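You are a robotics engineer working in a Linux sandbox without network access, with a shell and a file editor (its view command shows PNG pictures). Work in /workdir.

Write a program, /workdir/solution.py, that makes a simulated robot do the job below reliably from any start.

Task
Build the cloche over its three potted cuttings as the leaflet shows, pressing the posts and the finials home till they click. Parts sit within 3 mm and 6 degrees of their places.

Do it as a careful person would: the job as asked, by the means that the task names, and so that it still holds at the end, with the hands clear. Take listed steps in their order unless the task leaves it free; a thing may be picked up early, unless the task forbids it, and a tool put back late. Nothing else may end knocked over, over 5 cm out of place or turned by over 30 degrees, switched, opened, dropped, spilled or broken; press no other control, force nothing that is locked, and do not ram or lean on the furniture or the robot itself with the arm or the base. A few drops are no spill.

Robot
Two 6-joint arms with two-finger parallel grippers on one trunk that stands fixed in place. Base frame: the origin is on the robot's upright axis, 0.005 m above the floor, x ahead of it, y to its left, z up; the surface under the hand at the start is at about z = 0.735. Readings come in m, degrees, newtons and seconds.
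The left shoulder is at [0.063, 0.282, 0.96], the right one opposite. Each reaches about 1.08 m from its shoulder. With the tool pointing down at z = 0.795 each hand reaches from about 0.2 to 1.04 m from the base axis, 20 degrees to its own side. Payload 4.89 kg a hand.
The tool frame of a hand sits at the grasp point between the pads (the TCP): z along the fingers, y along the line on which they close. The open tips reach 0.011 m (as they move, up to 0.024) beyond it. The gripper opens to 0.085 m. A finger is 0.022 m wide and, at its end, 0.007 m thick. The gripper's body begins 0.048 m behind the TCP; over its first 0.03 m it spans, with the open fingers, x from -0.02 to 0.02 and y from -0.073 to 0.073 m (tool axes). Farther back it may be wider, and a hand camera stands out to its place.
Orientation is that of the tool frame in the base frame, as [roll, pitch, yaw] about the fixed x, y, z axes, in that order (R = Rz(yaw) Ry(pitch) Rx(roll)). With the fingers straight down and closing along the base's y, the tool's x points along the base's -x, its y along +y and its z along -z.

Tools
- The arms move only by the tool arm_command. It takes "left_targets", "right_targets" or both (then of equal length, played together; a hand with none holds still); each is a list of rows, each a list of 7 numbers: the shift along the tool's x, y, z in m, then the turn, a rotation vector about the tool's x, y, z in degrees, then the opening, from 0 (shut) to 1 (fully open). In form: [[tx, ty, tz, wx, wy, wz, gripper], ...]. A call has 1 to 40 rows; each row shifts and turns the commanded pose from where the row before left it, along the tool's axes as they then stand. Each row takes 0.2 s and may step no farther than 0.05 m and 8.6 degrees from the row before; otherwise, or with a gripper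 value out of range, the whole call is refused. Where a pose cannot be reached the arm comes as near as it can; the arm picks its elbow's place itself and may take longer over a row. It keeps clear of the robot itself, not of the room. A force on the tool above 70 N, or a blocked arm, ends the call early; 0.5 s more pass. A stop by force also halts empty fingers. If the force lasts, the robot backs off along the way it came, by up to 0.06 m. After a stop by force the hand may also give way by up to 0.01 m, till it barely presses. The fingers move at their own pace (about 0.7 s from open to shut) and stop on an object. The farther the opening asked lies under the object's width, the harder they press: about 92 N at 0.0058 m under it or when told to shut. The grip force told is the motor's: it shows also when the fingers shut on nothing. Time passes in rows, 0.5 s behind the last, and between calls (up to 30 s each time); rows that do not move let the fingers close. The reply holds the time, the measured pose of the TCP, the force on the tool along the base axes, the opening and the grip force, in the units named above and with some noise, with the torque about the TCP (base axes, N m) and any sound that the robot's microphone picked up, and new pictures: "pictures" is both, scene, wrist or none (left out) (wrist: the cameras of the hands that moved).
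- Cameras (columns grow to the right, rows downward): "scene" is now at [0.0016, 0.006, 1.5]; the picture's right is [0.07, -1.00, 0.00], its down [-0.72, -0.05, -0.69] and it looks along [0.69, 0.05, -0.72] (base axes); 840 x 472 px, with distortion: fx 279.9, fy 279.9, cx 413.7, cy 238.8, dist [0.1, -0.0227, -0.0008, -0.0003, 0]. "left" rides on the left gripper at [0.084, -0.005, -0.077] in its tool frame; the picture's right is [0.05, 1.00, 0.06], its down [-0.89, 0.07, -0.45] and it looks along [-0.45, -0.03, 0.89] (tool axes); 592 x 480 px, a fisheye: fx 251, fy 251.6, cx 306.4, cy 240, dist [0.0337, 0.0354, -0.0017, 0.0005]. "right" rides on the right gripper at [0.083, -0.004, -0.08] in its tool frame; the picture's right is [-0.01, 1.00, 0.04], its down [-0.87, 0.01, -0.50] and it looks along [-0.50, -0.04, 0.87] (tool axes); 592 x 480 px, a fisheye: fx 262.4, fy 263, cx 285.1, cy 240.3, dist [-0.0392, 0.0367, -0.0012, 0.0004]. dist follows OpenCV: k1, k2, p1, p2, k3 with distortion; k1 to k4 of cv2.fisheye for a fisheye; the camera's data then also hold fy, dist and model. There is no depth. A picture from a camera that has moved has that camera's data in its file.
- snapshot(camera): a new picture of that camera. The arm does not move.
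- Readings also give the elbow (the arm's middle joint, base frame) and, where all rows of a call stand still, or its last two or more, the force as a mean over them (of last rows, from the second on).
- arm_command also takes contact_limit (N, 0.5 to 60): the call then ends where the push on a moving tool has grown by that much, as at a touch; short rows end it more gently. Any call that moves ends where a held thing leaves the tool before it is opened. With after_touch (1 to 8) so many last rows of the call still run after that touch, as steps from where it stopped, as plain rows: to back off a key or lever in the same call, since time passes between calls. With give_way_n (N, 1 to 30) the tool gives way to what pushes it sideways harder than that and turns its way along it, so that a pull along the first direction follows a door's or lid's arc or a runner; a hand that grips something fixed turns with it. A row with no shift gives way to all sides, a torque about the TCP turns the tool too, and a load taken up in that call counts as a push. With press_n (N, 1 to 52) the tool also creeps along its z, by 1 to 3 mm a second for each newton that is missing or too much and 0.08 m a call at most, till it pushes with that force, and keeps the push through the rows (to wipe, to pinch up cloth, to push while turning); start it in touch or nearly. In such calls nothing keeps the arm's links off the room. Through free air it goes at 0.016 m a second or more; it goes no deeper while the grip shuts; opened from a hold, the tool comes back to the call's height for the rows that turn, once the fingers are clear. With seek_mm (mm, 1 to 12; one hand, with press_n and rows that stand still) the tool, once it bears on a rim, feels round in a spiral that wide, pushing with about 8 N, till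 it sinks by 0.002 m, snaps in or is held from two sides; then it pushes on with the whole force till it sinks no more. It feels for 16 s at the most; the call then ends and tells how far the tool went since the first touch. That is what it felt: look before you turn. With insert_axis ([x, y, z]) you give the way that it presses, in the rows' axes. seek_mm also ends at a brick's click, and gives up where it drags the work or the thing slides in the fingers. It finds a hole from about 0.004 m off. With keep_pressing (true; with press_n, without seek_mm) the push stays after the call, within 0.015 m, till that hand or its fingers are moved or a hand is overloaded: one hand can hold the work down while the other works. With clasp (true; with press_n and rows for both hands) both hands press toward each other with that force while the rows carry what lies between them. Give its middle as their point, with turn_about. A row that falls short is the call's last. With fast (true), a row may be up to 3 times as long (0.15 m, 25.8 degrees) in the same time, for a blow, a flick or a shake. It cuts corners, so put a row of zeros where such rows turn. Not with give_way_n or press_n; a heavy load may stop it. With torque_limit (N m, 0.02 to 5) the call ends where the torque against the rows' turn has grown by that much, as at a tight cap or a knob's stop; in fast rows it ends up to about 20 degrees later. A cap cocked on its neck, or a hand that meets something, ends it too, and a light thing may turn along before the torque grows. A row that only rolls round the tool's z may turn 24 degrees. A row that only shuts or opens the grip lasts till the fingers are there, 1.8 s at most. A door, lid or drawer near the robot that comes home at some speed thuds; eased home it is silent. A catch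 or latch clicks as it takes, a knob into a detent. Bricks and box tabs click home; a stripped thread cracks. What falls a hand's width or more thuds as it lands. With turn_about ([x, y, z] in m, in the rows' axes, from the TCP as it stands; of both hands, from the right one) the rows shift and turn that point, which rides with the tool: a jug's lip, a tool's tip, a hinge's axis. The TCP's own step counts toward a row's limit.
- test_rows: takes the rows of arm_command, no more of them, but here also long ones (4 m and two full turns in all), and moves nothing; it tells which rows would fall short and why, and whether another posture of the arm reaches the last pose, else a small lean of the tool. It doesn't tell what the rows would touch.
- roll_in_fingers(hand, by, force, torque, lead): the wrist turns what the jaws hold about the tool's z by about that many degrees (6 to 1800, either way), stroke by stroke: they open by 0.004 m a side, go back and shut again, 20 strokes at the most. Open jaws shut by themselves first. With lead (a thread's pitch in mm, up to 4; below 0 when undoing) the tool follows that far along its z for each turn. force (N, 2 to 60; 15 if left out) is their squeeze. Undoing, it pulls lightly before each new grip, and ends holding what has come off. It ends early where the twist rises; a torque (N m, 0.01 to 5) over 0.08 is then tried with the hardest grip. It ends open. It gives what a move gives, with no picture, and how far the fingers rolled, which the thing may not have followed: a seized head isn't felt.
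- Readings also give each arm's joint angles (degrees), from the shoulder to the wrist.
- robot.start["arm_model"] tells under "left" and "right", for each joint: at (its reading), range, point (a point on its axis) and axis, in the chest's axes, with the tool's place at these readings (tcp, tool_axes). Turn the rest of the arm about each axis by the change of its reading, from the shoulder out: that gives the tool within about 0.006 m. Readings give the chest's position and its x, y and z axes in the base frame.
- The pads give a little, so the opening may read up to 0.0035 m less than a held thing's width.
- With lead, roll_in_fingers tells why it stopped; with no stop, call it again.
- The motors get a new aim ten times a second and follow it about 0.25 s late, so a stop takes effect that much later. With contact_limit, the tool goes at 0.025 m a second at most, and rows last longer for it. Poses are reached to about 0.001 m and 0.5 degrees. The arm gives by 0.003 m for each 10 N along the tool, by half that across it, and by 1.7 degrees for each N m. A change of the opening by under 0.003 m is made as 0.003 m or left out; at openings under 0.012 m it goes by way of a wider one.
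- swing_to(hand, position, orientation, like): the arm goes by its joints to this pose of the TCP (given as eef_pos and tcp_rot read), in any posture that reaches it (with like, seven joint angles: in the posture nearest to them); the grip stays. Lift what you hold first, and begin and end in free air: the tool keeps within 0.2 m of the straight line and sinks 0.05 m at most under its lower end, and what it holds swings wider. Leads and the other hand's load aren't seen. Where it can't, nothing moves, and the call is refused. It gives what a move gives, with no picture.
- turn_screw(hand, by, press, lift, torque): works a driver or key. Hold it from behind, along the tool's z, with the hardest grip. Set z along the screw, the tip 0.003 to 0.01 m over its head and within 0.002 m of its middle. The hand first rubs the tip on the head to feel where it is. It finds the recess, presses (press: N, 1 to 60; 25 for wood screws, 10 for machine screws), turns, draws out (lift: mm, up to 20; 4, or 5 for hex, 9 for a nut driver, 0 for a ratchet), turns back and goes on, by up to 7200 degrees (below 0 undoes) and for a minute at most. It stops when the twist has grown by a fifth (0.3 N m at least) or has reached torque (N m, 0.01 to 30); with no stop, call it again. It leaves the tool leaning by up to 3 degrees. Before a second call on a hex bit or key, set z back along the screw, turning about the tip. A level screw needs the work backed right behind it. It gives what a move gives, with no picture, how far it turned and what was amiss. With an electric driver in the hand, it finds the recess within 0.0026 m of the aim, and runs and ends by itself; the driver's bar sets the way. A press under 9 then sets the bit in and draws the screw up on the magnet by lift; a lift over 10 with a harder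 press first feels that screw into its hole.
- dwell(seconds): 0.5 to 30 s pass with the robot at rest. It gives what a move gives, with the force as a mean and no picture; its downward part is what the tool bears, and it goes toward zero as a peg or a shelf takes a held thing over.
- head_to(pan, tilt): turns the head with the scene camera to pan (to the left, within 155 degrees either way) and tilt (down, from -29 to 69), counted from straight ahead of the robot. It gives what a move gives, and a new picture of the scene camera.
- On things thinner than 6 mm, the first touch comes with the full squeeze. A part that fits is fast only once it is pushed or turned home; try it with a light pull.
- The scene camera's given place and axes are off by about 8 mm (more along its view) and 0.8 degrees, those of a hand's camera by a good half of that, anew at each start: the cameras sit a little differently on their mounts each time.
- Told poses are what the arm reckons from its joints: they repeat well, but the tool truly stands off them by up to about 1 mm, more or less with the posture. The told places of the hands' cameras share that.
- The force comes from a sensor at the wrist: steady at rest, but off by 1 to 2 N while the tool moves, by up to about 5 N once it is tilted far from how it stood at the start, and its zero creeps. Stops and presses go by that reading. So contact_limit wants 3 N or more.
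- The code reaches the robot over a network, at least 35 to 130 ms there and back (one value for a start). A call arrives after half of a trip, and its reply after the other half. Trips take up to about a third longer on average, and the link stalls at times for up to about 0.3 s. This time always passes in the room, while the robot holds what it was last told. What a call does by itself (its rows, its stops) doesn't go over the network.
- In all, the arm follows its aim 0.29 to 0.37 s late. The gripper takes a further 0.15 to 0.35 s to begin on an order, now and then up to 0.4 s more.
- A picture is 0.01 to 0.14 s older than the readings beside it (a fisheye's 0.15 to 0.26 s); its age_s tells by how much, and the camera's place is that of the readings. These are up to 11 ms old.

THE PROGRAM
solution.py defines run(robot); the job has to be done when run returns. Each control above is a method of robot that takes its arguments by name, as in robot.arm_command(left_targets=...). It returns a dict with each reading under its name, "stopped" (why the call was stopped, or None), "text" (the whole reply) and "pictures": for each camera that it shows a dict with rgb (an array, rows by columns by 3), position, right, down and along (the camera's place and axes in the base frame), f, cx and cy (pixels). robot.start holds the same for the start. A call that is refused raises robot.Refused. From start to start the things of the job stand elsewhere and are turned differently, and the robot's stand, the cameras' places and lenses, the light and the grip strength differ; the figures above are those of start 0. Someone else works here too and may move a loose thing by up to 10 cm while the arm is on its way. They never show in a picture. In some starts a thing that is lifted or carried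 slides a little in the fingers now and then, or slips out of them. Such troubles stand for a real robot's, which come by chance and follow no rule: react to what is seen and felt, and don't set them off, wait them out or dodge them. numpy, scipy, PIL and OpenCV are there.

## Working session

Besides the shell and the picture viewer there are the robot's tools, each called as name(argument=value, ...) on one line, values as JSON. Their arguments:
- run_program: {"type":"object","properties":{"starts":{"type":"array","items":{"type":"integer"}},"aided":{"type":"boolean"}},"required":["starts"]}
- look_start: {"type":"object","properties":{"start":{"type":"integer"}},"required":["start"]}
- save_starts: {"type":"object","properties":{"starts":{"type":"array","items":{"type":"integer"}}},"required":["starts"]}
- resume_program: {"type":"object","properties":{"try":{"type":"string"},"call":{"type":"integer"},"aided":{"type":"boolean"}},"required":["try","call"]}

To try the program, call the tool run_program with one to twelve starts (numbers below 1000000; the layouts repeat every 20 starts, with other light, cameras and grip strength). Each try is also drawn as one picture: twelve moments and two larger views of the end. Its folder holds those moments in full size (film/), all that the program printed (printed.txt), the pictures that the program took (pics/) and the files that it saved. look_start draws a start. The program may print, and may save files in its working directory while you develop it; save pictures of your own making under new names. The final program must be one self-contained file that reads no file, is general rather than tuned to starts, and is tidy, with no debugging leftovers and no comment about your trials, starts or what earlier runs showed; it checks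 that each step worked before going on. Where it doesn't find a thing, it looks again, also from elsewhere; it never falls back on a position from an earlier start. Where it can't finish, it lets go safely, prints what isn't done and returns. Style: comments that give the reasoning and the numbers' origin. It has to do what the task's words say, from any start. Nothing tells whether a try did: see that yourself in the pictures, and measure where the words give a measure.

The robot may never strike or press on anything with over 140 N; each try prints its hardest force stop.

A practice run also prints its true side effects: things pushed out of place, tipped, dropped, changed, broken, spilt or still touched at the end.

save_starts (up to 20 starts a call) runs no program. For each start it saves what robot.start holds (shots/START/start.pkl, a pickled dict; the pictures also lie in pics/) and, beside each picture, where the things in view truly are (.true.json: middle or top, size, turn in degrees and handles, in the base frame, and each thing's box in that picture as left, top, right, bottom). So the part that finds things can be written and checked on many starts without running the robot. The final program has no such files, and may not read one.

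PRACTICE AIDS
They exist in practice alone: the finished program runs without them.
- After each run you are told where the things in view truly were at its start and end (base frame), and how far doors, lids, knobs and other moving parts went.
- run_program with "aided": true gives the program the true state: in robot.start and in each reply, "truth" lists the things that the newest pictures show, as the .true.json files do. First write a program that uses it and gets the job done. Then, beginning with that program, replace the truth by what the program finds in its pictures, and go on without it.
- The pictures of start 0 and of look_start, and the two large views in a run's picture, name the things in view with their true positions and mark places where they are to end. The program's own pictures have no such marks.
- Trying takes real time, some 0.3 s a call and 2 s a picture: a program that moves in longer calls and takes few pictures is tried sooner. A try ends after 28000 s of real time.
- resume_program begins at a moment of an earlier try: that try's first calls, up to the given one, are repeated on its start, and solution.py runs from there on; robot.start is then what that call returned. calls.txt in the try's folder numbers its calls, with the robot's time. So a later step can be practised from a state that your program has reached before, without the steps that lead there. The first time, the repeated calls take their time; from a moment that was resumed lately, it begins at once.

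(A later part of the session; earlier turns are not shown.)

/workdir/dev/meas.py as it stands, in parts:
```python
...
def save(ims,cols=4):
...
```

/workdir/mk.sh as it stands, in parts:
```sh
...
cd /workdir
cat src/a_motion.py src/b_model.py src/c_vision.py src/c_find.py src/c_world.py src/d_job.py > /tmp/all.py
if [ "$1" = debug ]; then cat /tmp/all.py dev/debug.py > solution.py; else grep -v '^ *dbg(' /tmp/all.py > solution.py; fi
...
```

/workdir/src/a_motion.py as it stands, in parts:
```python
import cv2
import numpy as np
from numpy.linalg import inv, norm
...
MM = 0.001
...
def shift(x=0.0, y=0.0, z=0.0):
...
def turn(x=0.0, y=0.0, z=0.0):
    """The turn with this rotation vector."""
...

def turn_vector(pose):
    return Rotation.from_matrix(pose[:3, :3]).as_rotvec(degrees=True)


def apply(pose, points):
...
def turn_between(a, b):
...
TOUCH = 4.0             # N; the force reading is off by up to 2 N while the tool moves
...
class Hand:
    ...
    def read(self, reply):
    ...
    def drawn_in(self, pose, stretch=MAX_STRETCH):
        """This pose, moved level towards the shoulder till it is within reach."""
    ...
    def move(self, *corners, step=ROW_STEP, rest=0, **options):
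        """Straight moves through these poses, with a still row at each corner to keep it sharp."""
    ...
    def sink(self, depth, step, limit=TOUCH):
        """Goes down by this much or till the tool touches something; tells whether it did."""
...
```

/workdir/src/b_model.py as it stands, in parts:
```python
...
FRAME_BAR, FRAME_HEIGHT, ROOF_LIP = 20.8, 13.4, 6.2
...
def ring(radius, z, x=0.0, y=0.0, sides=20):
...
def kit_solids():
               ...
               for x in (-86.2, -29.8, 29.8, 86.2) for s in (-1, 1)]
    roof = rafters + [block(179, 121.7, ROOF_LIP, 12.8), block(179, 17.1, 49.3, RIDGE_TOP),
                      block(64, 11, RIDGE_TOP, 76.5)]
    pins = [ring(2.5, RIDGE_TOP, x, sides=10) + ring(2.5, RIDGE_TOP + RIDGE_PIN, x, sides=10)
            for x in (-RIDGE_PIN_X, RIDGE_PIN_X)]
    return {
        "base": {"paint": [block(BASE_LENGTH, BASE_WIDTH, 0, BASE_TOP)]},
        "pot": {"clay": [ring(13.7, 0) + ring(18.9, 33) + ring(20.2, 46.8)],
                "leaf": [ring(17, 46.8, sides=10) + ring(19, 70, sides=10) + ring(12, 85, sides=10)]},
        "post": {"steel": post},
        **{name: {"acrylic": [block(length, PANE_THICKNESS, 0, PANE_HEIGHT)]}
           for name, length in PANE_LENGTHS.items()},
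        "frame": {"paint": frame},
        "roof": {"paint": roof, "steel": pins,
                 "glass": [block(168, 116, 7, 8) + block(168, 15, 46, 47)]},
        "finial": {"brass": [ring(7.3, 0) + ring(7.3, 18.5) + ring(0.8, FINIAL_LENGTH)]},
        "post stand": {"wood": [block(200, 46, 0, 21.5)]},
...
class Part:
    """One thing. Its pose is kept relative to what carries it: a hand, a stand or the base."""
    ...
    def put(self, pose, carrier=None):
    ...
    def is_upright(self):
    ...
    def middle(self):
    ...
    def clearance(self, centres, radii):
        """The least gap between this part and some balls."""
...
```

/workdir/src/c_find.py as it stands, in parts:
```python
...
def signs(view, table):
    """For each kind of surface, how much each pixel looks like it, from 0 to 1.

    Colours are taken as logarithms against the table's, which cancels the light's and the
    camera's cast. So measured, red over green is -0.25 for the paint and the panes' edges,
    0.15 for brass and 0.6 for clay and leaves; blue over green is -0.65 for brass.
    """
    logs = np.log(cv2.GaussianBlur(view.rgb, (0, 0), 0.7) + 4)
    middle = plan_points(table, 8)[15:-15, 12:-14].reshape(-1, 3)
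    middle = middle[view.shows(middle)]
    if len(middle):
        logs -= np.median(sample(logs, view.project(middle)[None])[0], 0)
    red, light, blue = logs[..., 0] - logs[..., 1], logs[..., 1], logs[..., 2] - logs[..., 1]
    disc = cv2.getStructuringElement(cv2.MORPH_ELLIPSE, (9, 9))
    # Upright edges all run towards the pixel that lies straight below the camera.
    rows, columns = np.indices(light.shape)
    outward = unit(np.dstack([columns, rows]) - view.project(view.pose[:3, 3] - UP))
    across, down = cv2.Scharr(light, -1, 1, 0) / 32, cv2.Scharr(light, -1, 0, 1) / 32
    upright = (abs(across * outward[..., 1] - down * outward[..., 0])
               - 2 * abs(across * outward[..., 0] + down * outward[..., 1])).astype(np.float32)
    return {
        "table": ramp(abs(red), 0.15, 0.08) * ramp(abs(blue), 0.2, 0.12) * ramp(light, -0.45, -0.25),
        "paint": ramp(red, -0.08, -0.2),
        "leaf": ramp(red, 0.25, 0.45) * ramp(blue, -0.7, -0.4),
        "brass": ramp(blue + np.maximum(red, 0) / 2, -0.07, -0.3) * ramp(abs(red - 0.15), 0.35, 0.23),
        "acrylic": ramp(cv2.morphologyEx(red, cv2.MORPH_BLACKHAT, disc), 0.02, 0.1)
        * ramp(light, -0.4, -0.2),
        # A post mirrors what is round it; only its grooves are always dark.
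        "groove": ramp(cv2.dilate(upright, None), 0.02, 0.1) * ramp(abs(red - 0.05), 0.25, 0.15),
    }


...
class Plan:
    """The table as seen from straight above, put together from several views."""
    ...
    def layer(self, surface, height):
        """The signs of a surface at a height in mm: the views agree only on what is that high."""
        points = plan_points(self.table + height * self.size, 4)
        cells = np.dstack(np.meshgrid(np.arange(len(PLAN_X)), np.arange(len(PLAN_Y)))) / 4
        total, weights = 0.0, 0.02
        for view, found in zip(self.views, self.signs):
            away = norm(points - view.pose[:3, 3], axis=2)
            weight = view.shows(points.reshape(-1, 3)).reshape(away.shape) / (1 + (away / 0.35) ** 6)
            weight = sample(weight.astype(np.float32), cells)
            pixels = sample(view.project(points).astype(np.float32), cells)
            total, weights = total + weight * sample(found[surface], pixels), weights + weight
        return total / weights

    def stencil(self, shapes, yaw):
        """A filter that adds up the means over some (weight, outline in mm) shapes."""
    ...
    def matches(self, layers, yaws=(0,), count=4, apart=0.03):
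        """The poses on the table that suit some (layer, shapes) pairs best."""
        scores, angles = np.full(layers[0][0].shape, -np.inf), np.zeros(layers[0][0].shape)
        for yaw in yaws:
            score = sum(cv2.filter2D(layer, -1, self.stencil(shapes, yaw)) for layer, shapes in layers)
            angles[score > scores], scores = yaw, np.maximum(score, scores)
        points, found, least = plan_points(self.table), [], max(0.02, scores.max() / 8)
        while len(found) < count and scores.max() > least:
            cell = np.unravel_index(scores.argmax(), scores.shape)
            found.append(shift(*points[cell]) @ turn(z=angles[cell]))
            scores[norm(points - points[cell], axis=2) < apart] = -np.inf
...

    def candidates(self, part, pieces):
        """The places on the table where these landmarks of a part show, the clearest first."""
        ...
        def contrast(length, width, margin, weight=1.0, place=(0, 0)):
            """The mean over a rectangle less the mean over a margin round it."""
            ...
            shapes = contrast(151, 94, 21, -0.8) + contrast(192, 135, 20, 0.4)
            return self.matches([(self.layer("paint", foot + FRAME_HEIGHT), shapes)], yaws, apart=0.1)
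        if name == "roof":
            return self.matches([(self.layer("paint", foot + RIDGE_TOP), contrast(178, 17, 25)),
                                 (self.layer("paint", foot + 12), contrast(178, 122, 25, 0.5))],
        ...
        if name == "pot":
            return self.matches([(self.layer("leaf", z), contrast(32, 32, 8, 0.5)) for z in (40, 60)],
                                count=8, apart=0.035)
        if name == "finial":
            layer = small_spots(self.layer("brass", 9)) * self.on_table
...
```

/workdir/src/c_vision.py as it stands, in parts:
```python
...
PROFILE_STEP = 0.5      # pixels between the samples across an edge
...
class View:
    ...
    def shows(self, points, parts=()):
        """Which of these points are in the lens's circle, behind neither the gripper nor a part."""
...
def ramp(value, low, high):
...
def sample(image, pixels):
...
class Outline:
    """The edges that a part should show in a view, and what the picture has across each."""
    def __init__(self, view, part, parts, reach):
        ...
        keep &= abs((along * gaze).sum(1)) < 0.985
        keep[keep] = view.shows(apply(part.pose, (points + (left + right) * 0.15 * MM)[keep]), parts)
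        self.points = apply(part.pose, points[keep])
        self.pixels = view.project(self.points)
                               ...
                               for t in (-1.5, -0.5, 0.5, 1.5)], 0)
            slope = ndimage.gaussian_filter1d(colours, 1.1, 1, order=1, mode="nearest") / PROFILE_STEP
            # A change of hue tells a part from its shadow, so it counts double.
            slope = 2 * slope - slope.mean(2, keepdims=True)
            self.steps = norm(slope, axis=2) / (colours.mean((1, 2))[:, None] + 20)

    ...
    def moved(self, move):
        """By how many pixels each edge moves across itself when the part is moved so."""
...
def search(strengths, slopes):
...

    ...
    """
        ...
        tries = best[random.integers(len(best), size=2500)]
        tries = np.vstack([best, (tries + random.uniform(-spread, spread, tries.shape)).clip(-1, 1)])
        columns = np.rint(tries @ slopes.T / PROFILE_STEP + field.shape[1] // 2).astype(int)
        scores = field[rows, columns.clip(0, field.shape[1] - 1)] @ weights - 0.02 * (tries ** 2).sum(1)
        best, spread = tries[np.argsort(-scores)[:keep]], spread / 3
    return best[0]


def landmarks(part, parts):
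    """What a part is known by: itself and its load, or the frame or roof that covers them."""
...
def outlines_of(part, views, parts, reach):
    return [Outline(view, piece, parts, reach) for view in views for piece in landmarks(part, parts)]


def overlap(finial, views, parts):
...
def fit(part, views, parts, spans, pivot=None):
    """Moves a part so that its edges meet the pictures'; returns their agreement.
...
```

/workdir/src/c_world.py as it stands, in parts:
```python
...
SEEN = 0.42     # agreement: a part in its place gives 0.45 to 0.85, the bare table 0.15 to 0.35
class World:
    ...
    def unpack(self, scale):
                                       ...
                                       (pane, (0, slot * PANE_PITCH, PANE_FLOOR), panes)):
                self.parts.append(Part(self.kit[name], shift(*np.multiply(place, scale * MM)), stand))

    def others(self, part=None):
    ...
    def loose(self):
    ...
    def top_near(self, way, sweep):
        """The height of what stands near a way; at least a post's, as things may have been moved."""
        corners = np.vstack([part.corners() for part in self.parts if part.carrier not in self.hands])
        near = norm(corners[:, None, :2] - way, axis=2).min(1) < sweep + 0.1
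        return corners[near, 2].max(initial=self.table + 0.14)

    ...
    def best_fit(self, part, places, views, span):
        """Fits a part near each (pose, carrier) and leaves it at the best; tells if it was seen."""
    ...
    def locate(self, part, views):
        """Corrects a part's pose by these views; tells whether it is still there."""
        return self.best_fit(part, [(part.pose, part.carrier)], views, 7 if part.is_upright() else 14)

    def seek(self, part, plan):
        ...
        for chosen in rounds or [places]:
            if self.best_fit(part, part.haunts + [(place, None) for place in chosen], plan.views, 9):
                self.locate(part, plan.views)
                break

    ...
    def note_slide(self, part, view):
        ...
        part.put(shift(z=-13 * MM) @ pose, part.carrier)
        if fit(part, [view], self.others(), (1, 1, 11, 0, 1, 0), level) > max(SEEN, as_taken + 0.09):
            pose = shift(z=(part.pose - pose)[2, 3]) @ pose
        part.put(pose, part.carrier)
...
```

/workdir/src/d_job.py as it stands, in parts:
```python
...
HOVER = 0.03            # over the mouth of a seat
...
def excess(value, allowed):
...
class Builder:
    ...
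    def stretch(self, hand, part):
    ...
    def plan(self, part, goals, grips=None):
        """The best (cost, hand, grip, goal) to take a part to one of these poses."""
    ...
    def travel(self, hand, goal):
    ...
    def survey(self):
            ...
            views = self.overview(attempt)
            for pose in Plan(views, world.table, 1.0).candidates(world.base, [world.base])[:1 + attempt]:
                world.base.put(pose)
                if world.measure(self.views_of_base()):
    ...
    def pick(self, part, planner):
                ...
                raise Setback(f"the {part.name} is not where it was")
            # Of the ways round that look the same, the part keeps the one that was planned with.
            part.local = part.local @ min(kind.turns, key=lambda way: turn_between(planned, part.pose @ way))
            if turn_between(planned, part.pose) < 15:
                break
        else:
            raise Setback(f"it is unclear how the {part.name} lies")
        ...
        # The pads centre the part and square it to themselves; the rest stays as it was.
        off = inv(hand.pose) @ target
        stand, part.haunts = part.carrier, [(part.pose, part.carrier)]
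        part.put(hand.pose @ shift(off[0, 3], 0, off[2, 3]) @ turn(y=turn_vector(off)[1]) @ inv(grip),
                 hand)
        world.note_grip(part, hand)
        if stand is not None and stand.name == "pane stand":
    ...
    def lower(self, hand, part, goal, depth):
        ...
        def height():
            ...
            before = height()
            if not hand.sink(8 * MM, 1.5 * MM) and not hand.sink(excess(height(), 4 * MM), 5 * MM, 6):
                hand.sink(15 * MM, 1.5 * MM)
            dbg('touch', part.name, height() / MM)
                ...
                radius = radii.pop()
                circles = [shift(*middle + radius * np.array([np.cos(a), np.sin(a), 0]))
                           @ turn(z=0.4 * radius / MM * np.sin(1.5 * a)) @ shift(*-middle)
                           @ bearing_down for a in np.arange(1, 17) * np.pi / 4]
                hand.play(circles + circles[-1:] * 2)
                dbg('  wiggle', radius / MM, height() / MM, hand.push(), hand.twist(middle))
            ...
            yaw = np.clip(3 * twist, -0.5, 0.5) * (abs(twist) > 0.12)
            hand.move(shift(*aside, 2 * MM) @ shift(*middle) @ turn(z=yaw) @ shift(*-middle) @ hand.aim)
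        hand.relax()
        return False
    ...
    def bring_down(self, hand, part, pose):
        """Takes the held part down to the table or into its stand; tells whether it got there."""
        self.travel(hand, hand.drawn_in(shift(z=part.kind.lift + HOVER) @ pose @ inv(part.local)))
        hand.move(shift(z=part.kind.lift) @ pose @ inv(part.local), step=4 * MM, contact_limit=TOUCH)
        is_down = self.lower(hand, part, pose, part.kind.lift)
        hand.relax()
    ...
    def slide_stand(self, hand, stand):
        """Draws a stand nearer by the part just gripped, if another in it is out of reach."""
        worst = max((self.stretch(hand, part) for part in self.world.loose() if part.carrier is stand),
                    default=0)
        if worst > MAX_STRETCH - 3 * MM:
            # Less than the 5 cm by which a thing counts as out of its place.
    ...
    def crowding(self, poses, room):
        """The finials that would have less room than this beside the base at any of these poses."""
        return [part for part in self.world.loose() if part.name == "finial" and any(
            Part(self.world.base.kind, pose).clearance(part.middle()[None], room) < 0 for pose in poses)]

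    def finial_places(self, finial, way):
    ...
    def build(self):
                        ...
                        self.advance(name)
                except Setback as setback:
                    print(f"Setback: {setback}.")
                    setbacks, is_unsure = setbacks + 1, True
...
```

```bash
cd /workdir && python - <<'E'
def sub(p,pairs):
    s=open(p).read()
    for a,b in pairs:
        assert s.count(a)==1,(p,a,s.count(a))
        s=s.replace(a,b)
    open(p,'w').write(s)
sub('src/a_motion.py',[('import cv2\n','''"""Builds the cloche over its three potted cuttings, in the order of the leaflet.

The hands' cameras map the table. The base, seen from all round, gives the table's height,
the kit's scale and the errors of the cameras' mounts. Then each part is looked at closely,
gripped, lowered into its seat by feel, pressed till it clicks if it is a post or a finial,
and looked at again. After any setback the hands are freed and the table is mapped anew.
"""

import cv2
''')])
sub('src/b_model.py',[('''"leaf": [ring(17, 46.8, sides=10) + ring(19, 70, sides=10) + ring(12, 85, sides=10)]},''',
'''"leaf": [(ring(17, 46.8) + ring(19, 70) + ring(12, 85))[::2]]},''')])
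sub('src/c_vision.py',[
('''        keep[keep] = view.shows(apply(part.pose, (points + (left + right) * 0.15 * MM)[keep]), parts)
''','''        just_outside = points + (left + right) * 0.15 * MM
        keep[keep] = view.shows(apply(part.pose, just_outside[keep]), parts)
'''),
('''ndimage.gaussian_filter1d(colours, 1.1, 1, order=1, mode="nearest") / PROFILE_STEP
''','''ndimage.gaussian_filter1d(colours, 1.1, 1, order=1, mode="nearest")
'''),
('''slope = 2 * slope - slope.mean(2, keepdims=True)''','''slope = (2 * slope - slope.mean(2, keepdims=True)) / PROFILE_STEP'''),
('''        tries = np.vstack([best, (tries + random.uniform(-spread, spread, tries.shape)).clip(-1, 1)])
''','''        tries = np.vstack([best, tries + random.uniform(-spread, spread, tries.shape)]).clip(-1, 1)
'''),
('''        scores = field[rows, columns.clip(0, field.shape[1] - 1)] @ weights - 0.02 * (tries ** 2).sum(1)
''','''        scores = field[rows, columns.clip(0, field.shape[1] - 1)] @ weights
        scores -= 0.02 * (tries ** 2).sum(1)    # of equally good moves, the smallest wins
'''),
('''    return [Outline(view, piece, parts, reach) for view in views for piece in landmarks(part, parts)]
''','''    return [Outline(view, piece, parts, reach)
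            for view in views for piece in landmarks(part, parts)]
''')])
sub('src/c_find.py',[
('''    0.15 for brass and 0.6 for clay and leaves; blue over green is -0.65 for brass.
''','''    0.15 for brass and 0.6 for clay and leaves. Blue over green is -0.65 for brass in good
    light and -0.2 in glare.
'''),
('''        "table": ramp(abs(red), 0.15, 0.08) * ramp(abs(blue), 0.2, 0.12) * ramp(light, -0.45, -0.25),
''','''        "table": (ramp(abs(red), 0.15, 0.08) * ramp(abs(blue), 0.2, 0.12)
                  * ramp(light, -0.45, -0.25)),
'''),
('''        "brass": ramp(blue + np.maximum(red, 0) / 2, -0.07, -0.3) * ramp(abs(red - 0.15), 0.35, 0.23),
        "acrylic": ramp(cv2.morphologyEx(red, cv2.MORPH_BLACKHAT, disc), 0.02, 0.1)
        * ramp(light, -0.4, -0.2),
''','''        "brass": (ramp(blue + np.maximum(red, 0) / 2, -0.07, -0.3)
                  * ramp(abs(red - 0.15), 0.35, 0.23)),
        "acrylic": (ramp(cv2.morphologyEx(red, cv2.MORPH_BLACKHAT, disc), 0.02, 0.1)
                    * ramp(light, -0.4, -0.2)),
'''),
('''            weight = view.shows(points.reshape(-1, 3)).reshape(away.shape) / (1 + (away / 0.35) ** 6)
            weight = sample(weight.astype(np.float32), cells)
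''','''            shown = view.shows(points.reshape(-1, 3)).reshape(away.shape)
            weight = sample((shown / (1 + (away / 0.35) ** 6)).astype(np.float32), cells)
'''),
('''            score = sum(cv2.filter2D(layer, -1, self.stencil(shapes, yaw)) for layer, shapes in layers)
''','''            score = sum(cv2.filter2D(layer, -1, self.stencil(shapes, yaw))
                        for layer, shapes in layers)
'''),
('''            return self.matches([(self.layer("paint", foot + FRAME_HEIGHT), shapes)], yaws, apart=0.1)
''','''            return self.matches([(self.layer("paint", foot + FRAME_HEIGHT), shapes)],
                                yaws, apart=0.1)
'''),
('''            return self.matches([(self.layer("leaf", z), contrast(32, 32, 8, 0.5)) for z in (40, 60)],
                                count=8, apart=0.035)
''','''            layers = [(self.layer("leaf", z), contrast(32, 32, 8, 0.5)) for z in (40, 60)]
            return self.matches(layers, count=8, apart=0.035)
''')])
sub('src/c_world.py',[
('''                self.parts.append(Part(self.kit[name], shift(*np.multiply(place, scale * MM)), stand))
''','''                local = shift(*np.multiply(place, scale * MM))
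                self.parts.append(Part(self.kit[name], local, stand))
'''),
('''at least a post's, as things may have been moved."""
        corners = np.vstack([part.corners() for part in self.parts if part.carrier not in self.hands])
''','''at least a post's, as things may be moved."""
        corners = np.vstack([part.corners() for part in self.parts
                             if part.carrier not in self.hands])
'''),
('''        return self.best_fit(part, [(part.pose, part.carrier)], views, 7 if part.is_upright() else 14)
''','''        span = 7 if part.is_upright() else 14       # mm; what lies may have rolled
        return self.best_fit(part, [(part.pose, part.carrier)], views, span)
'''),
('''            if self.best_fit(part, part.haunts + [(place, None) for place in chosen], plan.views, 9):
''','''            on_table = [(place, None) for place in chosen]
            if self.best_fit(part, part.haunts + on_table, plan.views, 9):
'''),
('''        if fit(part, [view], self.others(), (1, 1, 11, 0, 1, 0), level) > max(SEEN, as_taken + 0.09):
''','''        as_slid = fit(part, [view], self.others(), (1, 1, 11, 0, 1, 0), level)
        if as_slid > max(SEEN, as_taken + 0.09):
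''')])
sub('src/d_job.py',[
('''            for pose in Plan(views, world.table, 1.0).candidates(world.base, [world.base])[:1 + attempt]:
''','''            poses = Plan(views, world.table, 1.0).candidates(world.base, [world.base])
            for pose in poses[:1 + attempt]:
'''),
('''            # Of the ways round that look the same, the part keeps the one that was planned with.
            part.local = part.local @ min(kind.turns, key=lambda way: turn_between(planned, part.pose @ way))
            if turn_between(planned, part.pose) < 15:
                break
''','''            # The plan holds if, in one of its ways round, the part is turned much as expected.
            changes = [turn_between(planned, part.pose @ way) for way in kind.turns]
            if min(changes) < 15:
                part.local = part.local @ kind.turns[np.argmin(changes)]
                break
'''),
('''        off = inv(hand.pose) @ target
        stand, part.haunts = part.carrier, [(part.pose, part.carrier)]
        part.put(hand.pose @ shift(off[0, 3], 0, off[2, 3]) @ turn(y=turn_vector(off)[1]) @ inv(grip),
                 hand)
''','''        miss = inv(hand.pose) @ target
        miss = shift(miss[0, 3], 0, miss[2, 3]) @ turn(y=turn_vector(miss)[1])
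        stand, part.haunts = part.carrier, [(part.pose, part.carrier)]
        part.put(hand.pose @ miss @ inv(grip), hand)
'''),
('''            if not hand.sink(8 * MM, 1.5 * MM) and not hand.sink(excess(height(), 4 * MM), 5 * MM, 6):
''','''            # Slowly at the seat's mouth and near its bottom, faster in between.
            if not (hand.sink(8 * MM, 1.5 * MM) or hand.sink(excess(height(), 4 * MM), 5 * MM, 6)):
'''),
('''            hand.move(shift(*aside, 2 * MM) @ shift(*middle) @ turn(z=yaw) @ shift(*-middle) @ hand.aim)
''','''            hand.move(shift(*aside, 2 * MM) @ swivel(middle, yaw) @ hand.aim)
'''),
('''                circles = [shift(*middle + radius * np.array([np.cos(a), np.sin(a), 0]))
                           @ turn(z=0.4 * radius / MM * np.sin(1.5 * a)) @ shift(*-middle)
                           @ bearing_down for a in np.arange(1, 17) * np.pi / 4]
''','''                circles = [shift(radius * np.cos(a), radius * np.sin(a))
                           @ swivel(middle, 0.4 * radius / MM * np.sin(1.5 * a)) @ bearing_down
                           for a in np.arange(1, 17) * np.pi / 4]
'''),
('''        self.travel(hand, hand.drawn_in(shift(z=part.kind.lift + HOVER) @ pose @ inv(part.local)))
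        hand.move(shift(z=part.kind.lift) @ pose @ inv(part.local), step=4 * MM, contact_limit=TOUCH)
''','''        above = shift(z=part.kind.lift) @ pose @ inv(part.local)
        self.travel(hand, hand.drawn_in(shift(z=HOVER) @ above))
        hand.move(above, step=4 * MM, contact_limit=TOUCH)
'''),
('''        worst = max((self.stretch(hand, part) for part in self.world.loose() if part.carrier is stand),
                    default=0)
''','''        worst = max((self.stretch(hand, part) for part in self.world.loose()
                     if part.carrier is stand), default=0)
'''),
('''        return [part for part in self.world.loose() if part.name == "finial" and any(
            Part(self.world.base.kind, pose).clearance(part.middle()[None], room) < 0 for pose in poses)]
''','''        bases = [Part(self.world.base.kind, pose) for pose in poses]
        return [part for part in self.world.loose() if part.name == "finial"
                and any(base.clearance(part.middle()[None], room) < 0 for base in bases)]
'''),
('''        except Setback as setback:
            print(f"The hands could not be cleared: {setback}.")''','''        except (Setback, self.world.robot.Refused) as reason:
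            print(f"The hands could not be cleared: {reason}.")''')])
sub('src/a_motion.py',[('''def turn_vector(pose):''','''def swivel(point, yaw):
    """The turn about the upright through this point."""
    return shift(*point) @ turn(z=yaw) @ shift(*-point)


def turn_vector(pose):''')])
E
./mk.sh && awk 'length>100{print NR": "length": "$0}' solution.py; cp solution.py /workdir/final_v1.py
```

```text
1657 solution.py
```

run_program(starts=[100,103,105,107,109,110,112,115,116,119])

```text
start 100: the program ran to its end; ended at 625 s after 293 calls; force stops 0; side effects: none; picture: runs/022_start100/film.png
truly, at the start (base frame, m): cloche base middle [0.727, 0.09, 0.747], turned -74.0 degrees; potted coleus cutting middle [0.866, 0.036, 0.776], turned -39.0 degrees; potted coleus cutting middle [0.569, 0.085, 0.776], turned -111.0 degrees; potted coleus cutting middle [0.865, -0.049, 0.776], turned -126.0 degrees; short acrylic pane middle [0.693, 0.383, 0.793], turned 55.0 degrees; short acrylic pane middle [0.72, 0.364, 0.793], turned 55.0 degrees; long acrylic pane middle [0.748, 0.345, 0.793], turned 55.0 degrees; long acrylic pane middle [0.775, 0.326, 0.793], turned 55.0 degrees; cloche top frame middle [0.685, -0.192, 0.742], turned -68.0 degrees; cloche roof middle [0.952, -0.165, 0.773], turned -172.0 degrees; grooved post middle [0.602, 0.443, 0.806], turned 163.0 degrees; grooved post middle [0.596, 0.396, 0.806], turned 167.0 degrees; grooved post middle [0.589, 0.35, 0.806], turned -126.0 degrees; grooved post middle [0.582, 0.304, 0.806], turned 105.0 degrees; brass finial middle [0.557, -0.197, 0.742], turned -154.0 degrees; brass finial middle [0.777, -0.431, 0.742], turned -10.0 degrees
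truly, at the end (base frame, m): cloche base middle [0.726, 0.089, 0.747], turned -74.0 degrees; potted coleus cutting middle [0.713, 0.136, 0.784], turned -129.0 degrees; potted coleus cutting middle [0.738, 0.043, 0.784], turned 144.0 degrees; potted coleus cutting middle [0.725, 0.089, 0.784], turned -95.0 degrees; short acrylic pane middle [0.693, 0.383, 0.793], turned 55.0 degrees; short acrylic pane middle [0.72, 0.364, 0.793], turned 55.0 degrees; long acrylic pane middle [0.748, 0.345, 0.793], turned 55.0 degrees; long acrylic pane middle [0.775, 0.325, 0.793], turned 55.0 degrees; cloche top frame middle [0.685, -0.192, 0.742], turned -68.0 degrees; cloche roof middle [0.952, -0.165, 0.773], turned -172.0 degrees; grooved post middle [0.695, -0.007, 0.809], turned 105.0 degrees; grooved post middle [0.649, 0.155, 0.809], turned 105.0 degrees; grooved post middle [0.638, 0.409, 0.744], turned 167.0 degrees; grooved post middle [0.757, 0.185, 0.809], turned -165.0 degrees; brass finial middle [0.557, -0.197, 0.742], turned -154.0 degrees; brass finial middle [0.777, -0.431, 0.742], turned -10.0 degrees
Setback: the left arm was stopped: stopped in row 4 (left hand): the held thing left the tool; the commanded pose is now the measured one.
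Setback: the post is not to be seen.
Setback: the post is not to be seen.
Setback: the post is not to be seen.
Setback: the post is not to be seen.
Setback: the post is not to be seen.
Giving up: the post is not to be seen.
Not built in: post, short pane, short pane, long pane, long pane, frame, roof, finial, finial.

start 103: the program ran to its end; ended at 1073 s after 537 calls; force stops 0; side effects: cl finial on the floor; picture: runs/022_start103/film.png
truly, at the start (base frame, m): cloche base middle [0.702, 0.115, 0.749], turned -87.0 degrees; potted coleus cutting middle [0.513, 0.02, 0.779], turned -155.0 degrees; potted coleus cutting middle [0.485, 0.122, 0.779], turned -5.0 degrees; potted coleus cutting middle [0.491, -0.345, 0.779], turned 63.0 degrees; short acrylic pane middle [0.562, 0.32, 0.797], turned 118.0 degrees; short acrylic pane middle [0.593, 0.337, 0.797], turned 118.0 degrees; long acrylic pane middle [0.624, 0.354, 0.797], turned 118.0 degrees; long acrylic pane middle [0.655, 0.37, 0.797], turned 118.0 degrees; cloche top frame middle [0.535, -0.168, 0.743], turned -92.0 degrees; cloche roof middle [0.706, -0.213, 0.776], turned -106.0 degrees; grooved post middle [0.419, 0.384, 0.81], turned -47.0 degrees; grooved post middle [0.429, 0.336, 0.81], turned -134.0 degrees; grooved post middle [0.439, 0.288, 0.81], turned 82.0 degrees; grooved post middle [0.449, 0.24, 0.81], turned -116.0 degrees; brass finial middle [0.437, -0.21, 0.744], turned -108.0 degrees; brass finial middle [0.587, -0.323, 0.744], turned -16.0 degrees
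truly, at the end (base frame, m): cloche base middle [0.702, 0.115, 0.749], turned -87.0 degrees; potted coleus cutting middle [0.702, 0.115, 0.787], turned 103.0 degrees; potted coleus cutting middle [0.7, 0.165, 0.787], turned -75.0 degrees; potted coleus cutting middle [0.705, 0.063, 0.787], turned 171.0 degrees; short acrylic pane middle [0.698, 0.204, 0.814], turned -177.0 degrees; short acrylic pane middle [0.707, 0.027, 0.814], turned -177.0 degrees; long acrylic pane middle [0.76, 0.118, 0.814], turned 93.0 degrees; long acrylic pane middle [0.643, 0.111, 0.814], turned 93.0 degrees; cloche top frame middle [0.703, 0.115, 0.876], turned 93.0 degrees; cloche roof middle [0.704, 0.115, 0.916], turned -87.0 degrees; grooved post middle [0.757, 0.206, 0.813], turned 3.0 degrees; grooved post middle [0.765, 0.03, 0.813], turned -177.0 degrees; grooved post middle [0.639, 0.2, 0.813], turned 3.0 degrees; grooved post middle [0.648, 0.024, 0.813], turned -87.0 degrees; brass finial middle [0.7, 0.193, 0.951], turned 105.0 degrees; post block middle [0.434, 0.312, 0.747], turned -78.0 degrees
Setback: the left arm was stopped: stopped in row 5 (left hand): the held thing left the tool; the commanded pose is now the measured one.
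Setback: the finial is not to be seen.
Setback: the finial is not to be seen.
Setback: the finial is not to be seen.
Setback: the finial is not to be seen.
Setback: the finial is not to be seen.
Giving up: the finial is not to be seen.
Not built in: finial.

start 105: the program ran to its end; ended at 790 s after 418 calls; force stops 0; side effects: none; picture: runs/022_start105/film.png
truly, at the start (base frame, m): cloche base middle [0.651, 0.129, 0.751], turned 4.0 degrees; potted coleus cutting middle [0.484, 0.111, 0.782], turned -85.0 degrees; potted coleus cutting middle [0.839, 0.043, 0.782], turned 114.0 degrees; potted coleus cutting middle [0.672, -0.04, 0.782], turned 47.0 degrees; short acrylic pane middle [0.668, 0.364, 0.799], turned 100.0 degrees; short acrylic pane middle [0.702, 0.37, 0.799], turned 100.0 degrees; long acrylic pane middle [0.737, 0.376, 0.799], turned 100.0 degrees; long acrylic pane middle [0.772, 0.382, 0.799], turned 100.0 degrees; cloche top frame middle [0.556, -0.173, 0.745], turned -88.0 degrees; cloche roof middle [0.817, -0.202, 0.778], turned 100.0 degrees; grooved post middle [0.533, 0.444, 0.813], turned 113.0 degrees; grooved post middle [0.533, 0.395, 0.813], turned -38.0 degrees; grooved post middle [0.532, 0.346, 0.813], turned -165.0 degrees; grooved post middle [0.532, 0.298, 0.813], turned 34.0 degrees; brass finial middle [0.559, -0.35, 0.746], turned -28.0 degrees; brass finial middle [0.658, -0.122, 0.746], turned -146.0 degrees
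truly, at the end (base frame, m): cloche base middle [0.651, 0.129, 0.751], turned 4.0 degrees; potted coleus cutting middle [0.601, 0.126, 0.789], turned -82.0 degrees; potted coleus cutting middle [0.702, 0.132, 0.789], turned 72.0 degrees; potted coleus cutting middle [0.651, 0.129, 0.789], turned 50.0 degrees; short acrylic pane middle [0.564, 0.123, 0.817], turned 94.0 degrees; short acrylic pane middle [0.738, 0.134, 0.817], turned 94.0 degrees; long acrylic pane middle [0.656, 0.071, 0.817], turned -176.0 degrees; long acrylic pane middle [0.648, 0.187, 0.817], turned -176.0 degrees; cloche top frame middle [0.652, 0.129, 0.878], turned 4.0 degrees; cloche roof middle [0.652, 0.128, 0.918], turned -176.0 degrees; grooved post middle [0.567, 0.065, 0.816], turned -177.0 degrees; grooved post middle [0.742, 0.076, 0.816], turned -86.0 degrees; grooved post middle [0.735, 0.193, 0.816], turned -87.0 degrees; grooved post middle [0.559, 0.182, 0.816], turned 3.0 degrees; brass finial middle [0.574, 0.123, 0.953], turned -177.0 degrees; brass finial middle [0.73, 0.133, 0.953], turned 63.0 degrees
The cloche is built.

start 107: the program ran to its end; ended at 852 s after 450 calls; force stops 0; side effects: none; picture: runs/022_start107/film.png
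truly, at the start (base frame, m): cloche base middle [0.661, -0.076, 0.747], turned -99.0 degrees; potted coleus cutting middle [0.798, 0.094, 0.778], turned 125.0 degrees; potted coleus cutting middle [0.487, -0.081, 0.778], turned 114.0 degrees; potted coleus cutting middle [0.622, 0.104, 0.778], turned 10.0 degrees; short acrylic pane middle [0.666, 0.199, 0.795], turned 71.0 degrees; short acrylic pane middle [0.699, 0.187, 0.795], turned 71.0 degrees; long acrylic pane middle [0.733, 0.176, 0.795], turned 71.0 degrees; long acrylic pane middle [0.766, 0.165, 0.795], turned 71.0 degrees; cloche top frame middle [0.56, -0.332, 0.742], turned -84.0 degrees; cloche roof middle [0.733, -0.341, 0.774], turned -87.0 degrees; grooved post middle [0.555, 0.169, 0.809], turned 172.0 degrees; grooved post middle [0.548, 0.121, 0.809], turned -53.0 degrees; grooved post middle [0.541, 0.072, 0.809], turned 93.0 degrees; grooved post middle [0.535, 0.024, 0.809], turned -86.0 degrees; brass finial middle [0.478, -0.518, 0.743], turned -128.0 degrees; brass finial middle [0.601, -0.49, 0.743], turned -3.0 degrees
truly, at the end (base frame, m): cloche base middle [0.661, -0.077, 0.747], turned -99.0 degrees; potted coleus cutting middle [0.662, -0.077, 0.786], turned 40.0 degrees; potted coleus cutting middle [0.654, -0.128, 0.786], turned 1.0 degrees; potted coleus cutting middle [0.669, -0.028, 0.786], turned 136.0 degrees; short acrylic pane middle [0.676, 0.009, 0.813], turned -9.0 degrees; short acrylic pane middle [0.649, -0.163, 0.813], turned -9.0 degrees; long acrylic pane middle [0.604, -0.069, 0.813], turned -99.0 degrees; long acrylic pane middle [0.719, -0.087, 0.813], turned -99.0 degrees; cloche top frame middle [0.661, -0.077, 0.874], turned -99.0 degrees; cloche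 roof middle [0.661, -0.078, 0.914], turned 82.0 degrees; grooved post middle [0.59, -0.154, 0.812], turned 170.0 degrees; grooved post middle [0.705, -0.173, 0.812], turned -99.0 degrees; grooved post middle [0.617, 0.019, 0.812], turned 172.0 degrees; grooved post middle [0.733, 0.001, 0.812], turned -99.0 degrees; brass finial middle [0.65, -0.155, 0.949], turned 97.0 degrees; brass finial middle [0.672, -0.001, 0.949], turned 98.0 degrees
The cloche is built.

start 109: the program ran to its end; ended at 796 s after 424 calls; force stops 0; side effects: none; picture: runs/022_start109/film.png
truly, at the start (base frame, m): cloche base middle [0.824, -0.024, 0.759], turned -48.0 degrees; potted coleus cutting middle [0.636, 0.044, 0.788], turned 77.0 degrees; potted coleus cutting middle [0.674, -0.017, 0.788], turned 9.0 degrees; potted coleus cutting middle [0.664, -0.093, 0.788], turned -14.0 degrees; short acrylic pane middle [0.824, 0.204, 0.805], turned 123.0 degrees; short acrylic pane middle [0.853, 0.222, 0.805], turned 123.0 degrees; long acrylic pane middle [0.882, 0.241, 0.805], turned 123.0 degrees; long acrylic pane middle [0.91, 0.259, 0.805], turned 123.0 degrees; cloche top frame middle [0.67, -0.319, 0.753], turned -106.0 degrees; cloche roof middle [0.847, -0.411, 0.785], turned -26.0 degrees; grooved post middle [0.7, 0.284, 0.818], turned -7.0 degrees; grooved post middle [0.693, 0.238, 0.818], turned 63.0 degrees; grooved post middle [0.686, 0.191, 0.818], turned 144.0 degrees; grooved post middle [0.679, 0.144, 0.818], turned -145.0 degrees; brass finial middle [0.573, -0.429, 0.754], turned 24.0 degrees; brass finial middle [0.642, -0.555, 0.754], turned 17.0 degrees
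truly, at the end (base frame, m): cloche base middle [0.714, -0.024, 0.759], turned -72.0 degrees; potted coleus cutting middle [0.7, 0.023, 0.796], turned -115.0 degrees; potted coleus cutting middle [0.73, -0.071, 0.796], turned -93.0 degrees; potted coleus cutting middle [0.714, -0.024, 0.796], turned -161.0 degrees; short acrylic pane middle [0.689, 0.057, 0.822], turned -162.0 degrees; short acrylic pane middle [0.741, -0.105, 0.822], turned -162.0 degrees; long acrylic pane middle [0.66, -0.042, 0.822], turned 108.0 degrees; long acrylic pane middle [0.769, -0.007, 0.822], turned 108.0 degrees; cloche top frame middle [0.714, -0.023, 0.882], turned -72.0 degrees; cloche roof middle [0.715, -0.022, 0.92], turned 108.0 degrees; grooved post middle [0.634, 0.039, 0.821], turned -71.0 degrees; grooved post middle [0.686, -0.123, 0.821], turned 18.0 degrees; grooved post middle [0.742, 0.075, 0.821], turned 108.0 degrees; grooved post middle [0.795, -0.088, 0.821], turned 108.0 degrees; brass finial middle [0.738, -0.094, 0.954], turned 118.0 degrees; brass finial middle [0.691, 0.05, 0.954], turned -82.0 degrees
The cloche is built.

start 110: the program ran to its end; ended at 835 s after 436 calls; force stops 0; side effects: none; picture: runs/022_start110/film.png
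truly, at the start (base frame, m): cloche base middle [0.795, 0.021, 0.744], turned 98.0 degrees; potted coleus cutting middle [0.583, 0.101, 0.775], turned 119.0 degrees; potted coleus cutting middle [0.59, -0.083, 0.775], turned -66.0 degrees; potted coleus cutting middle [0.576, 0.016, 0.775], turned 131.0 degrees; short acrylic pane middle [0.774, 0.269, 0.792], turned 79.0 degrees; short acrylic pane middle [0.809, 0.262, 0.792], turned 79.0 degrees; long acrylic pane middle [0.843, 0.255, 0.792], turned 79.0 degrees; long acrylic pane middle [0.878, 0.248, 0.792], turned 79.0 degrees; cloche top frame middle [0.624, -0.236, 0.738], turned -85.0 degrees; cloche roof middle [0.84, -0.227, 0.771], turned 161.0 degrees; grooved post middle [0.59, 0.344, 0.806], turned -173.0 degrees; grooved post middle [0.591, 0.295, 0.806], turned 164.0 degrees; grooved post middle [0.591, 0.246, 0.806], turned -67.0 degrees; grooved post middle [0.591, 0.197, 0.806], turned 110.0 degrees; brass finial middle [0.779, -0.447, 0.739], turned -155.0 degrees; brass finial middle [0.634, -0.382, 0.739], turned 126.0 degrees
truly, at the end (base frame, m): cloche base middle [0.736, 0.042, 0.744], turned 99.0 degrees; potted coleus cutting middle [0.729, 0.092, 0.783], turned -22.0 degrees; potted coleus cutting middle [0.744, -0.008, 0.783], turned -42.0 degrees; potted coleus cutting middle [0.736, 0.042, 0.783], turned 34.0 degrees; short acrylic pane middle [0.722, 0.129, 0.81], turned 9.0 degrees; short acrylic pane middle [0.749, -0.046, 0.81], turned 9.0 degrees; long acrylic pane middle [0.677, 0.032, 0.81], turned -81.0 degrees; long acrylic pane middle [0.794, 0.052, 0.81], turned -81.0 degrees; cloche top frame middle [0.735, 0.043, 0.872], turned -81.0 degrees; cloche roof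 middle [0.735, 0.044, 0.912], turned -81.0 degrees; grooved post middle [0.664, 0.12, 0.809], turned -171.0 degrees; grooved post middle [0.781, 0.139, 0.809], turned 99.0 degrees; grooved post middle [0.808, -0.036, 0.809], turned -81.0 degrees; grooved post middle [0.691, -0.054, 0.809], turned 99.0 degrees; brass finial middle [0.748, -0.034, 0.947], turned 116.0 degrees; brass finial middle [0.723, 0.121, 0.947], turned -20.0 degrees
The cloche is built.

start 112: the program ran to its end; ended at 806 s after 431 calls; force stops 0; side effects: none; picture: runs/022_start112/film.png
truly, at the start (base frame, m): cloche base middle [0.618, 0.07, 0.756], turned -107.0 degrees; potted coleus cutting middle [0.469, 0.191, 0.785], turned -83.0 degrees; potted coleus cutting middle [0.49, 0.083, 0.785], turned 95.0 degrees; potted coleus cutting middle [0.795, 0.049, 0.785], turned -117.0 degrees; short acrylic pane middle [0.627, 0.294, 0.802], turned 115.0 degrees; short acrylic pane middle [0.658, 0.308, 0.802], turned 115.0 degrees; long acrylic pane middle [0.688, 0.322, 0.802], turned 115.0 degrees; long acrylic pane middle [0.718, 0.335, 0.802], turned 115.0 degrees; cloche top frame middle [0.496, -0.141, 0.751], turned -95.0 degrees; cloche roof middle [0.689, -0.182, 0.782], turned 1.0 degrees; grooved post middle [0.595, 0.461, 0.815], turned 70.0 degrees; grooved post middle [0.563, 0.427, 0.815], turned -120.0 degrees; grooved post middle [0.531, 0.394, 0.815], turned -22.0 degrees; grooved post middle [0.499, 0.361, 0.815], turned 41.0 degrees; brass finial middle [0.713, -0.318, 0.752], turned 68.0 degrees; brass finial middle [0.615, -0.291, 0.752], turned -10.0 degrees
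truly, at the end (base frame, m): cloche base middle [0.618, 0.07, 0.756], turned -107.0 degrees; potted coleus cutting middle [0.618, 0.071, 0.793], turned 171.0 degrees; potted coleus cutting middle [0.605, 0.024, 0.793], turned 169.0 degrees; potted coleus cutting middle [0.632, 0.117, 0.793], turned -89.0 degrees; short acrylic pane middle [0.594, -0.009, 0.818], turned 163.0 degrees; short acrylic pane middle [0.642, 0.15, 0.818], turned 163.0 degrees; long acrylic pane middle [0.566, 0.087, 0.818], turned 73.0 degrees; long acrylic pane middle [0.672, 0.053, 0.818], turned 73.0 degrees; cloche top frame middle [0.618, 0.07, 0.877], turned -107.0 degrees; cloche roof middle [0.618, 0.072, 0.914], turned 73.0 degrees; grooved post middle [0.695, 0.133, 0.817], turned -17.0 degrees; grooved post middle [0.541, 0.006, 0.817], turned 163.0 degrees; grooved post middle [0.647, -0.026, 0.817], turned -107.0 degrees; grooved post middle [0.589, 0.166, 0.817], turned -17.0 degrees; brass finial middle [0.596, 0.001, 0.947], turned 89.0 degrees; brass finial middle [0.639, 0.143, 0.947], turned -118.0 degrees
The cloche is built.

start 115: the program ran to its end; ended at 815 s after 437 calls; force stops 0; side effects: none; picture: runs/022_start115/film.png
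truly, at the start (base frame, m): cloche base middle [0.844, -0.03, 0.756], turned 10.0 degrees; potted coleus cutting middle [0.665, 0.339, 0.785], turned -70.0 degrees; potted coleus cutting middle [0.672, -0.071, 0.785], turned 162.0 degrees; potted coleus cutting middle [0.603, -0.138, 0.785], turned -76.0 degrees; short acrylic pane middle [0.828, -0.25, 0.802], turned 62.0 degrees; short acrylic pane middle [0.859, -0.266, 0.802], turned 62.0 degrees; long acrylic pane middle [0.889, -0.282, 0.802], turned -117.0 degrees; long acrylic pane middle [0.92, -0.298, 0.802], turned 62.0 degrees; cloche top frame middle [0.663, -0.297, 0.75], turned -110.0 degrees; cloche roof middle [0.908, 0.22, 0.782], turned 120.0 degrees; grooved post middle [0.678, 0.244, 0.816], turned -126.0 degrees; grooved post middle [0.688, 0.198, 0.816], turned 122.0 degrees; grooved post middle [0.697, 0.151, 0.816], turned 105.0 degrees; grooved post middle [0.706, 0.104, 0.816], turned 100.0 degrees; brass finial middle [0.651, -0.483, 0.751], turned -99.0 degrees; brass finial middle [0.57, -0.481, 0.751], turned 178.0 degrees
truly, at the end (base frame, m): cloche base middle [0.734, -0.07, 0.756], turned -2.0 degrees; potted coleus cutting middle [0.785, -0.071, 0.793], turned -72.0 degrees; potted coleus cutting middle [0.685, -0.068, 0.793], turned 160.0 degrees; potted coleus cutting middle [0.735, -0.071, 0.793], turned -170.0 degrees; short acrylic pane middle [0.648, -0.067, 0.82], turned 88.0 degrees; short acrylic pane middle [0.82, -0.072, 0.82], turned 88.0 degrees; long acrylic pane middle [0.733, -0.127, 0.82], turned 178.0 degrees; long acrylic pane middle [0.737, -0.013, 0.82], turned -2.0 degrees; cloche top frame middle [0.735, -0.069, 0.88], turned 178.0 degrees;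 cloche roof middle [0.735, -0.07, 0.918], turned 178.0 degrees; grooved post middle [0.819, -0.13, 0.819], turned 178.0 degrees; grooved post middle [0.822, -0.015, 0.819], turned 178.0 degrees; grooved post middle [0.647, -0.125, 0.819], turned 178.0 degrees; grooved post middle [0.65, -0.01, 0.819], turned -1.0 degrees; brass finial middle [0.659, -0.067, 0.953], turned 13.0 degrees; brass finial middle [0.812, -0.072, 0.953], turned 178.0 degrees
The cloche is built.

start 116: the program ran to its end; ended at 888 s after 457 calls; force stops 0; side effects: none; picture: runs/022_start116/film.png
truly, at the start (base frame, m): cloche base middle [0.793, 0.09, 0.745], turned -75.0 degrees; potted coleus cutting middle [0.641, 0.138, 0.775], turned -178.0 degrees; potted coleus cutting middle [0.887, -0.068, 0.775], turned -8.0 degrees; potted coleus cutting middle [0.624, 0.027, 0.775], turned -41.0 degrees; short acrylic pane middle [0.848, 0.332, 0.791], turned 93.0 degrees; short acrylic pane middle [0.882, 0.334, 0.791], turned 93.0 degrees; long acrylic pane middle [0.916, 0.336, 0.791], turned 93.0 degrees; long acrylic pane middle [0.95, 0.338, 0.791], turned 93.0 degrees; cloche top frame middle [0.673, -0.185, 0.739], turned -98.0 degrees; cloche roof middle [0.882, -0.226, 0.771], turned 105.0 degrees; grooved post middle [0.731, 0.46, 0.805], turned 29.0 degrees; grooved post middle [0.737, 0.413, 0.805], turned 86.0 degrees; grooved post middle [0.742, 0.366, 0.805], turned 17.0 degrees; grooved post middle [0.747, 0.319, 0.805], turned -152.0 degrees; brass finial middle [0.737, -0.33, 0.74], turned -137.0 degrees; brass finial middle [0.677, -0.318, 0.74], turned -82.0 degrees
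truly, at the end (base frame, m): cloche base middle [0.731, 0.073, 0.745], turned -75.0 degrees; potted coleus cutting middle [0.718, 0.121, 0.782], turned 152.0 degrees; potted coleus cutting middle [0.731, 0.074, 0.782], turned 67.0 degrees; potted coleus cutting middle [0.745, 0.026, 0.782], turned -74.0 degrees; short acrylic pane middle [0.709, 0.156, 0.809], turned 15.0 degrees; short acrylic pane middle [0.753, -0.009, 0.809], turned 15.0 degrees; long acrylic pane middle [0.676, 0.058, 0.809], turned -75.0 degrees; long acrylic pane middle [0.787, 0.088, 0.809], turned -75.0 degrees; cloche top frame middle [0.732, 0.073, 0.868], turned -75.0 degrees; cloche roof middle [0.733, 0.074, 0.907], turned -74.0 degrees; grooved post middle [0.809, 0.006, 0.808], turned 15.0 degrees; grooved post middle [0.764, 0.171, 0.808], turned 15.0 degrees; grooved post middle [0.654, 0.141, 0.808], turned 105.0 degrees; grooved post middle [0.699, -0.024, 0.808], turned -165.0 degrees; brass finial middle [0.712, 0.147, 0.941], turned 16.0 degrees; brass finial middle [0.753, 0.001, 0.941], turned -66.0 degrees
Setback: it is unclear how the finial lies.
The cloche is built.

start 119: the program ran to its end; ended at 789 s after 425 calls; force stops 0; side effects: none; picture: runs/022_start119/film.png
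truly, at the start (base frame, m): cloche base middle [0.788, 0.103, 0.747], turned -2.0 degrees; potted coleus cutting middle [0.922, 0.254, 0.777], turned 46.0 degrees; potted coleus cutting middle [0.913, -0.096, 0.777], turned -120.0 degrees; potted coleus cutting middle [0.639, 0.176, 0.777], turned -27.0 degrees; short acrylic pane middle [0.862, -0.255, 0.794], turned 106.0 degrees; short acrylic pane middle [0.895, -0.246, 0.794], turned 106.0 degrees; long acrylic pane middle [0.928, -0.237, 0.794], turned 106.0 degrees; long acrylic pane middle [0.96, -0.228, 0.794], turned 106.0 degrees; cloche top frame middle [0.74, -0.099, 0.742], turned -114.0 degrees; cloche roof middle [0.798, 0.292, 0.774], turned -96.0 degrees; grooved post middle [0.613, 0.45, 0.807], turned 78.0 degrees; grooved post middle [0.62, 0.403, 0.807], turned 41.0 degrees; grooved post middle [0.628, 0.356, 0.807], turned -139.0 degrees; grooved post middle [0.635, 0.309, 0.807], turned 41.0 degrees; brass finial middle [0.688, -0.255, 0.743], turned 93.0 degrees; brass finial middle [0.614, -0.197, 0.743], turned 152.0 degrees
truly, at the end (base frame, m): cloche base middle [0.737, 0.1, 0.747], turned -14.0 degrees; potted coleus cutting middle [0.737, 0.1, 0.785], turned -12.0 degrees; potted coleus cutting middle [0.69, 0.113, 0.785], turned -74.0 degrees; potted coleus cutting middle [0.785, 0.087, 0.785], turned -72.0 degrees; short acrylic pane middle [0.654, 0.121, 0.811], turned -104.0 degrees; short acrylic pane middle [0.82, 0.08, 0.811], turned -104.0 degrees; long acrylic pane middle [0.723, 0.045, 0.811], turned 166.0 degrees; long acrylic pane middle [0.751, 0.156, 0.811], turned 166.0 degrees; cloche top frame middle [0.737, 0.1, 0.871], turned 166.0 degrees; cloche roof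 middle [0.737, 0.1, 0.909], turned 165.0 degrees; grooved post middle [0.64, 0.066, 0.81], turned -14.0 degrees; grooved post middle [0.834, 0.134, 0.81], turned 166.0 degrees; grooved post middle [0.668, 0.176, 0.81], turned -14.0 degrees; grooved post middle [0.806, 0.024, 0.81], turned -14.0 degrees; brass finial middle [0.664, 0.119, 0.944], turned 165.0 degrees; brass finial middle [0.811, 0.081, 0.944], turned 165.0 degrees
The cloche is built.
```

```bash
cd /workdir && ls runs/022_start100/pics/*.png | sed 's/.*\///' | tr '\n' ' ' | cut -c400-1000; echo; sed -n 165,182p runs/022_start100/calls.txt | tr '\n' ';'; cat runs/022_start100/pics/$(ls runs/022_start100/pics | grep json | tail -1) | head -c 900
```

```text
t.png 104_right.png 108_left.png 113_left.png 116_left.png 127_left.png 130_left.png 134_left.png 138_left.png 155_left.png 157_left.png 162_left.png 165_left.png 179_left.png 182_left.png 186_left.png 189_left.png 198_left.png 213_left.png 215_left.png 220_left.png 228_left.png 230_left.png 232_left.png 235_left.png 238_right.png 240_right.png 242_right.png 244_right.png 250_left.png 252_left.png 254_left.png 256_left.png 260_right.png 262_right.png 264_right.png 266_right.png 272_left.png 274_left.png 276_left.png 278_left.png 281_right.png 283_right.png 286_right.png 288_right.png 294_left.p

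165 321.9 s arm_command;166 323.2 s arm_command;167 323.2 s snapshot;168 324.6 s arm_command;169 328.9 s arm_command;170 329.9 s arm_command;171 331.3 s arm_command;172 332.6 s arm_command;173 336.9 s arm_command;174 337.9 s arm_command;175 339.2 s arm_command;176 340.5 s arm_command;177 341.9 s arm_command;178 342.8 s arm_command;179 344.1 s arm_command;180 345.8 s arm_command;181 345.9 s snapshot;182 349.1 s arm_command;{"position": [0.6086, -0.1582, 1.1171], "right": [0.5099, 0.8603, -0.0016], "down": [0.7887, -0.4667, 0.4002], "along": [0.3435, -0.2054, -0.9164], "f": 265.0, "cx": 301.2, "cy": 252.1, "fy": 265.6, "dist": [0.0328, 0.0313, -0.0035, 0.0003], "model": "fisheye", "age_s": 0.201}
```

```bash
cd /workdir && python - <<'E'
from PIL import Image
fs=['220_left','228_left','230_left','250_left','272_left','274_left']
S=Image.new('RGB',(592*3,960))
for i,f in enumerate(fs): S.paste(Image.open(f'runs/022_start100/pics/{f}.png'),(i%3*592,i//3*480))
S.save('/tmp/m.png')
E
sed -n 183,196p runs/022_start100/calls.txt | tr '\n' ';'
```

```text
183 349.2 s snapshot;184 351.1 s arm_command;185 354.4 s arm_command;186 355.9 s arm_command;187 356.0 s snapshot;188 357.4 s arm_command;189 358.7 s arm_command;190 360.1 s arm_command;191 361.6 s arm_command;192 363.3 s arm_command;193 364.6 s arm_command;194 367.3 s arm_command;195 367.4 s snapshot;196 369.9 s arm_command;
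```

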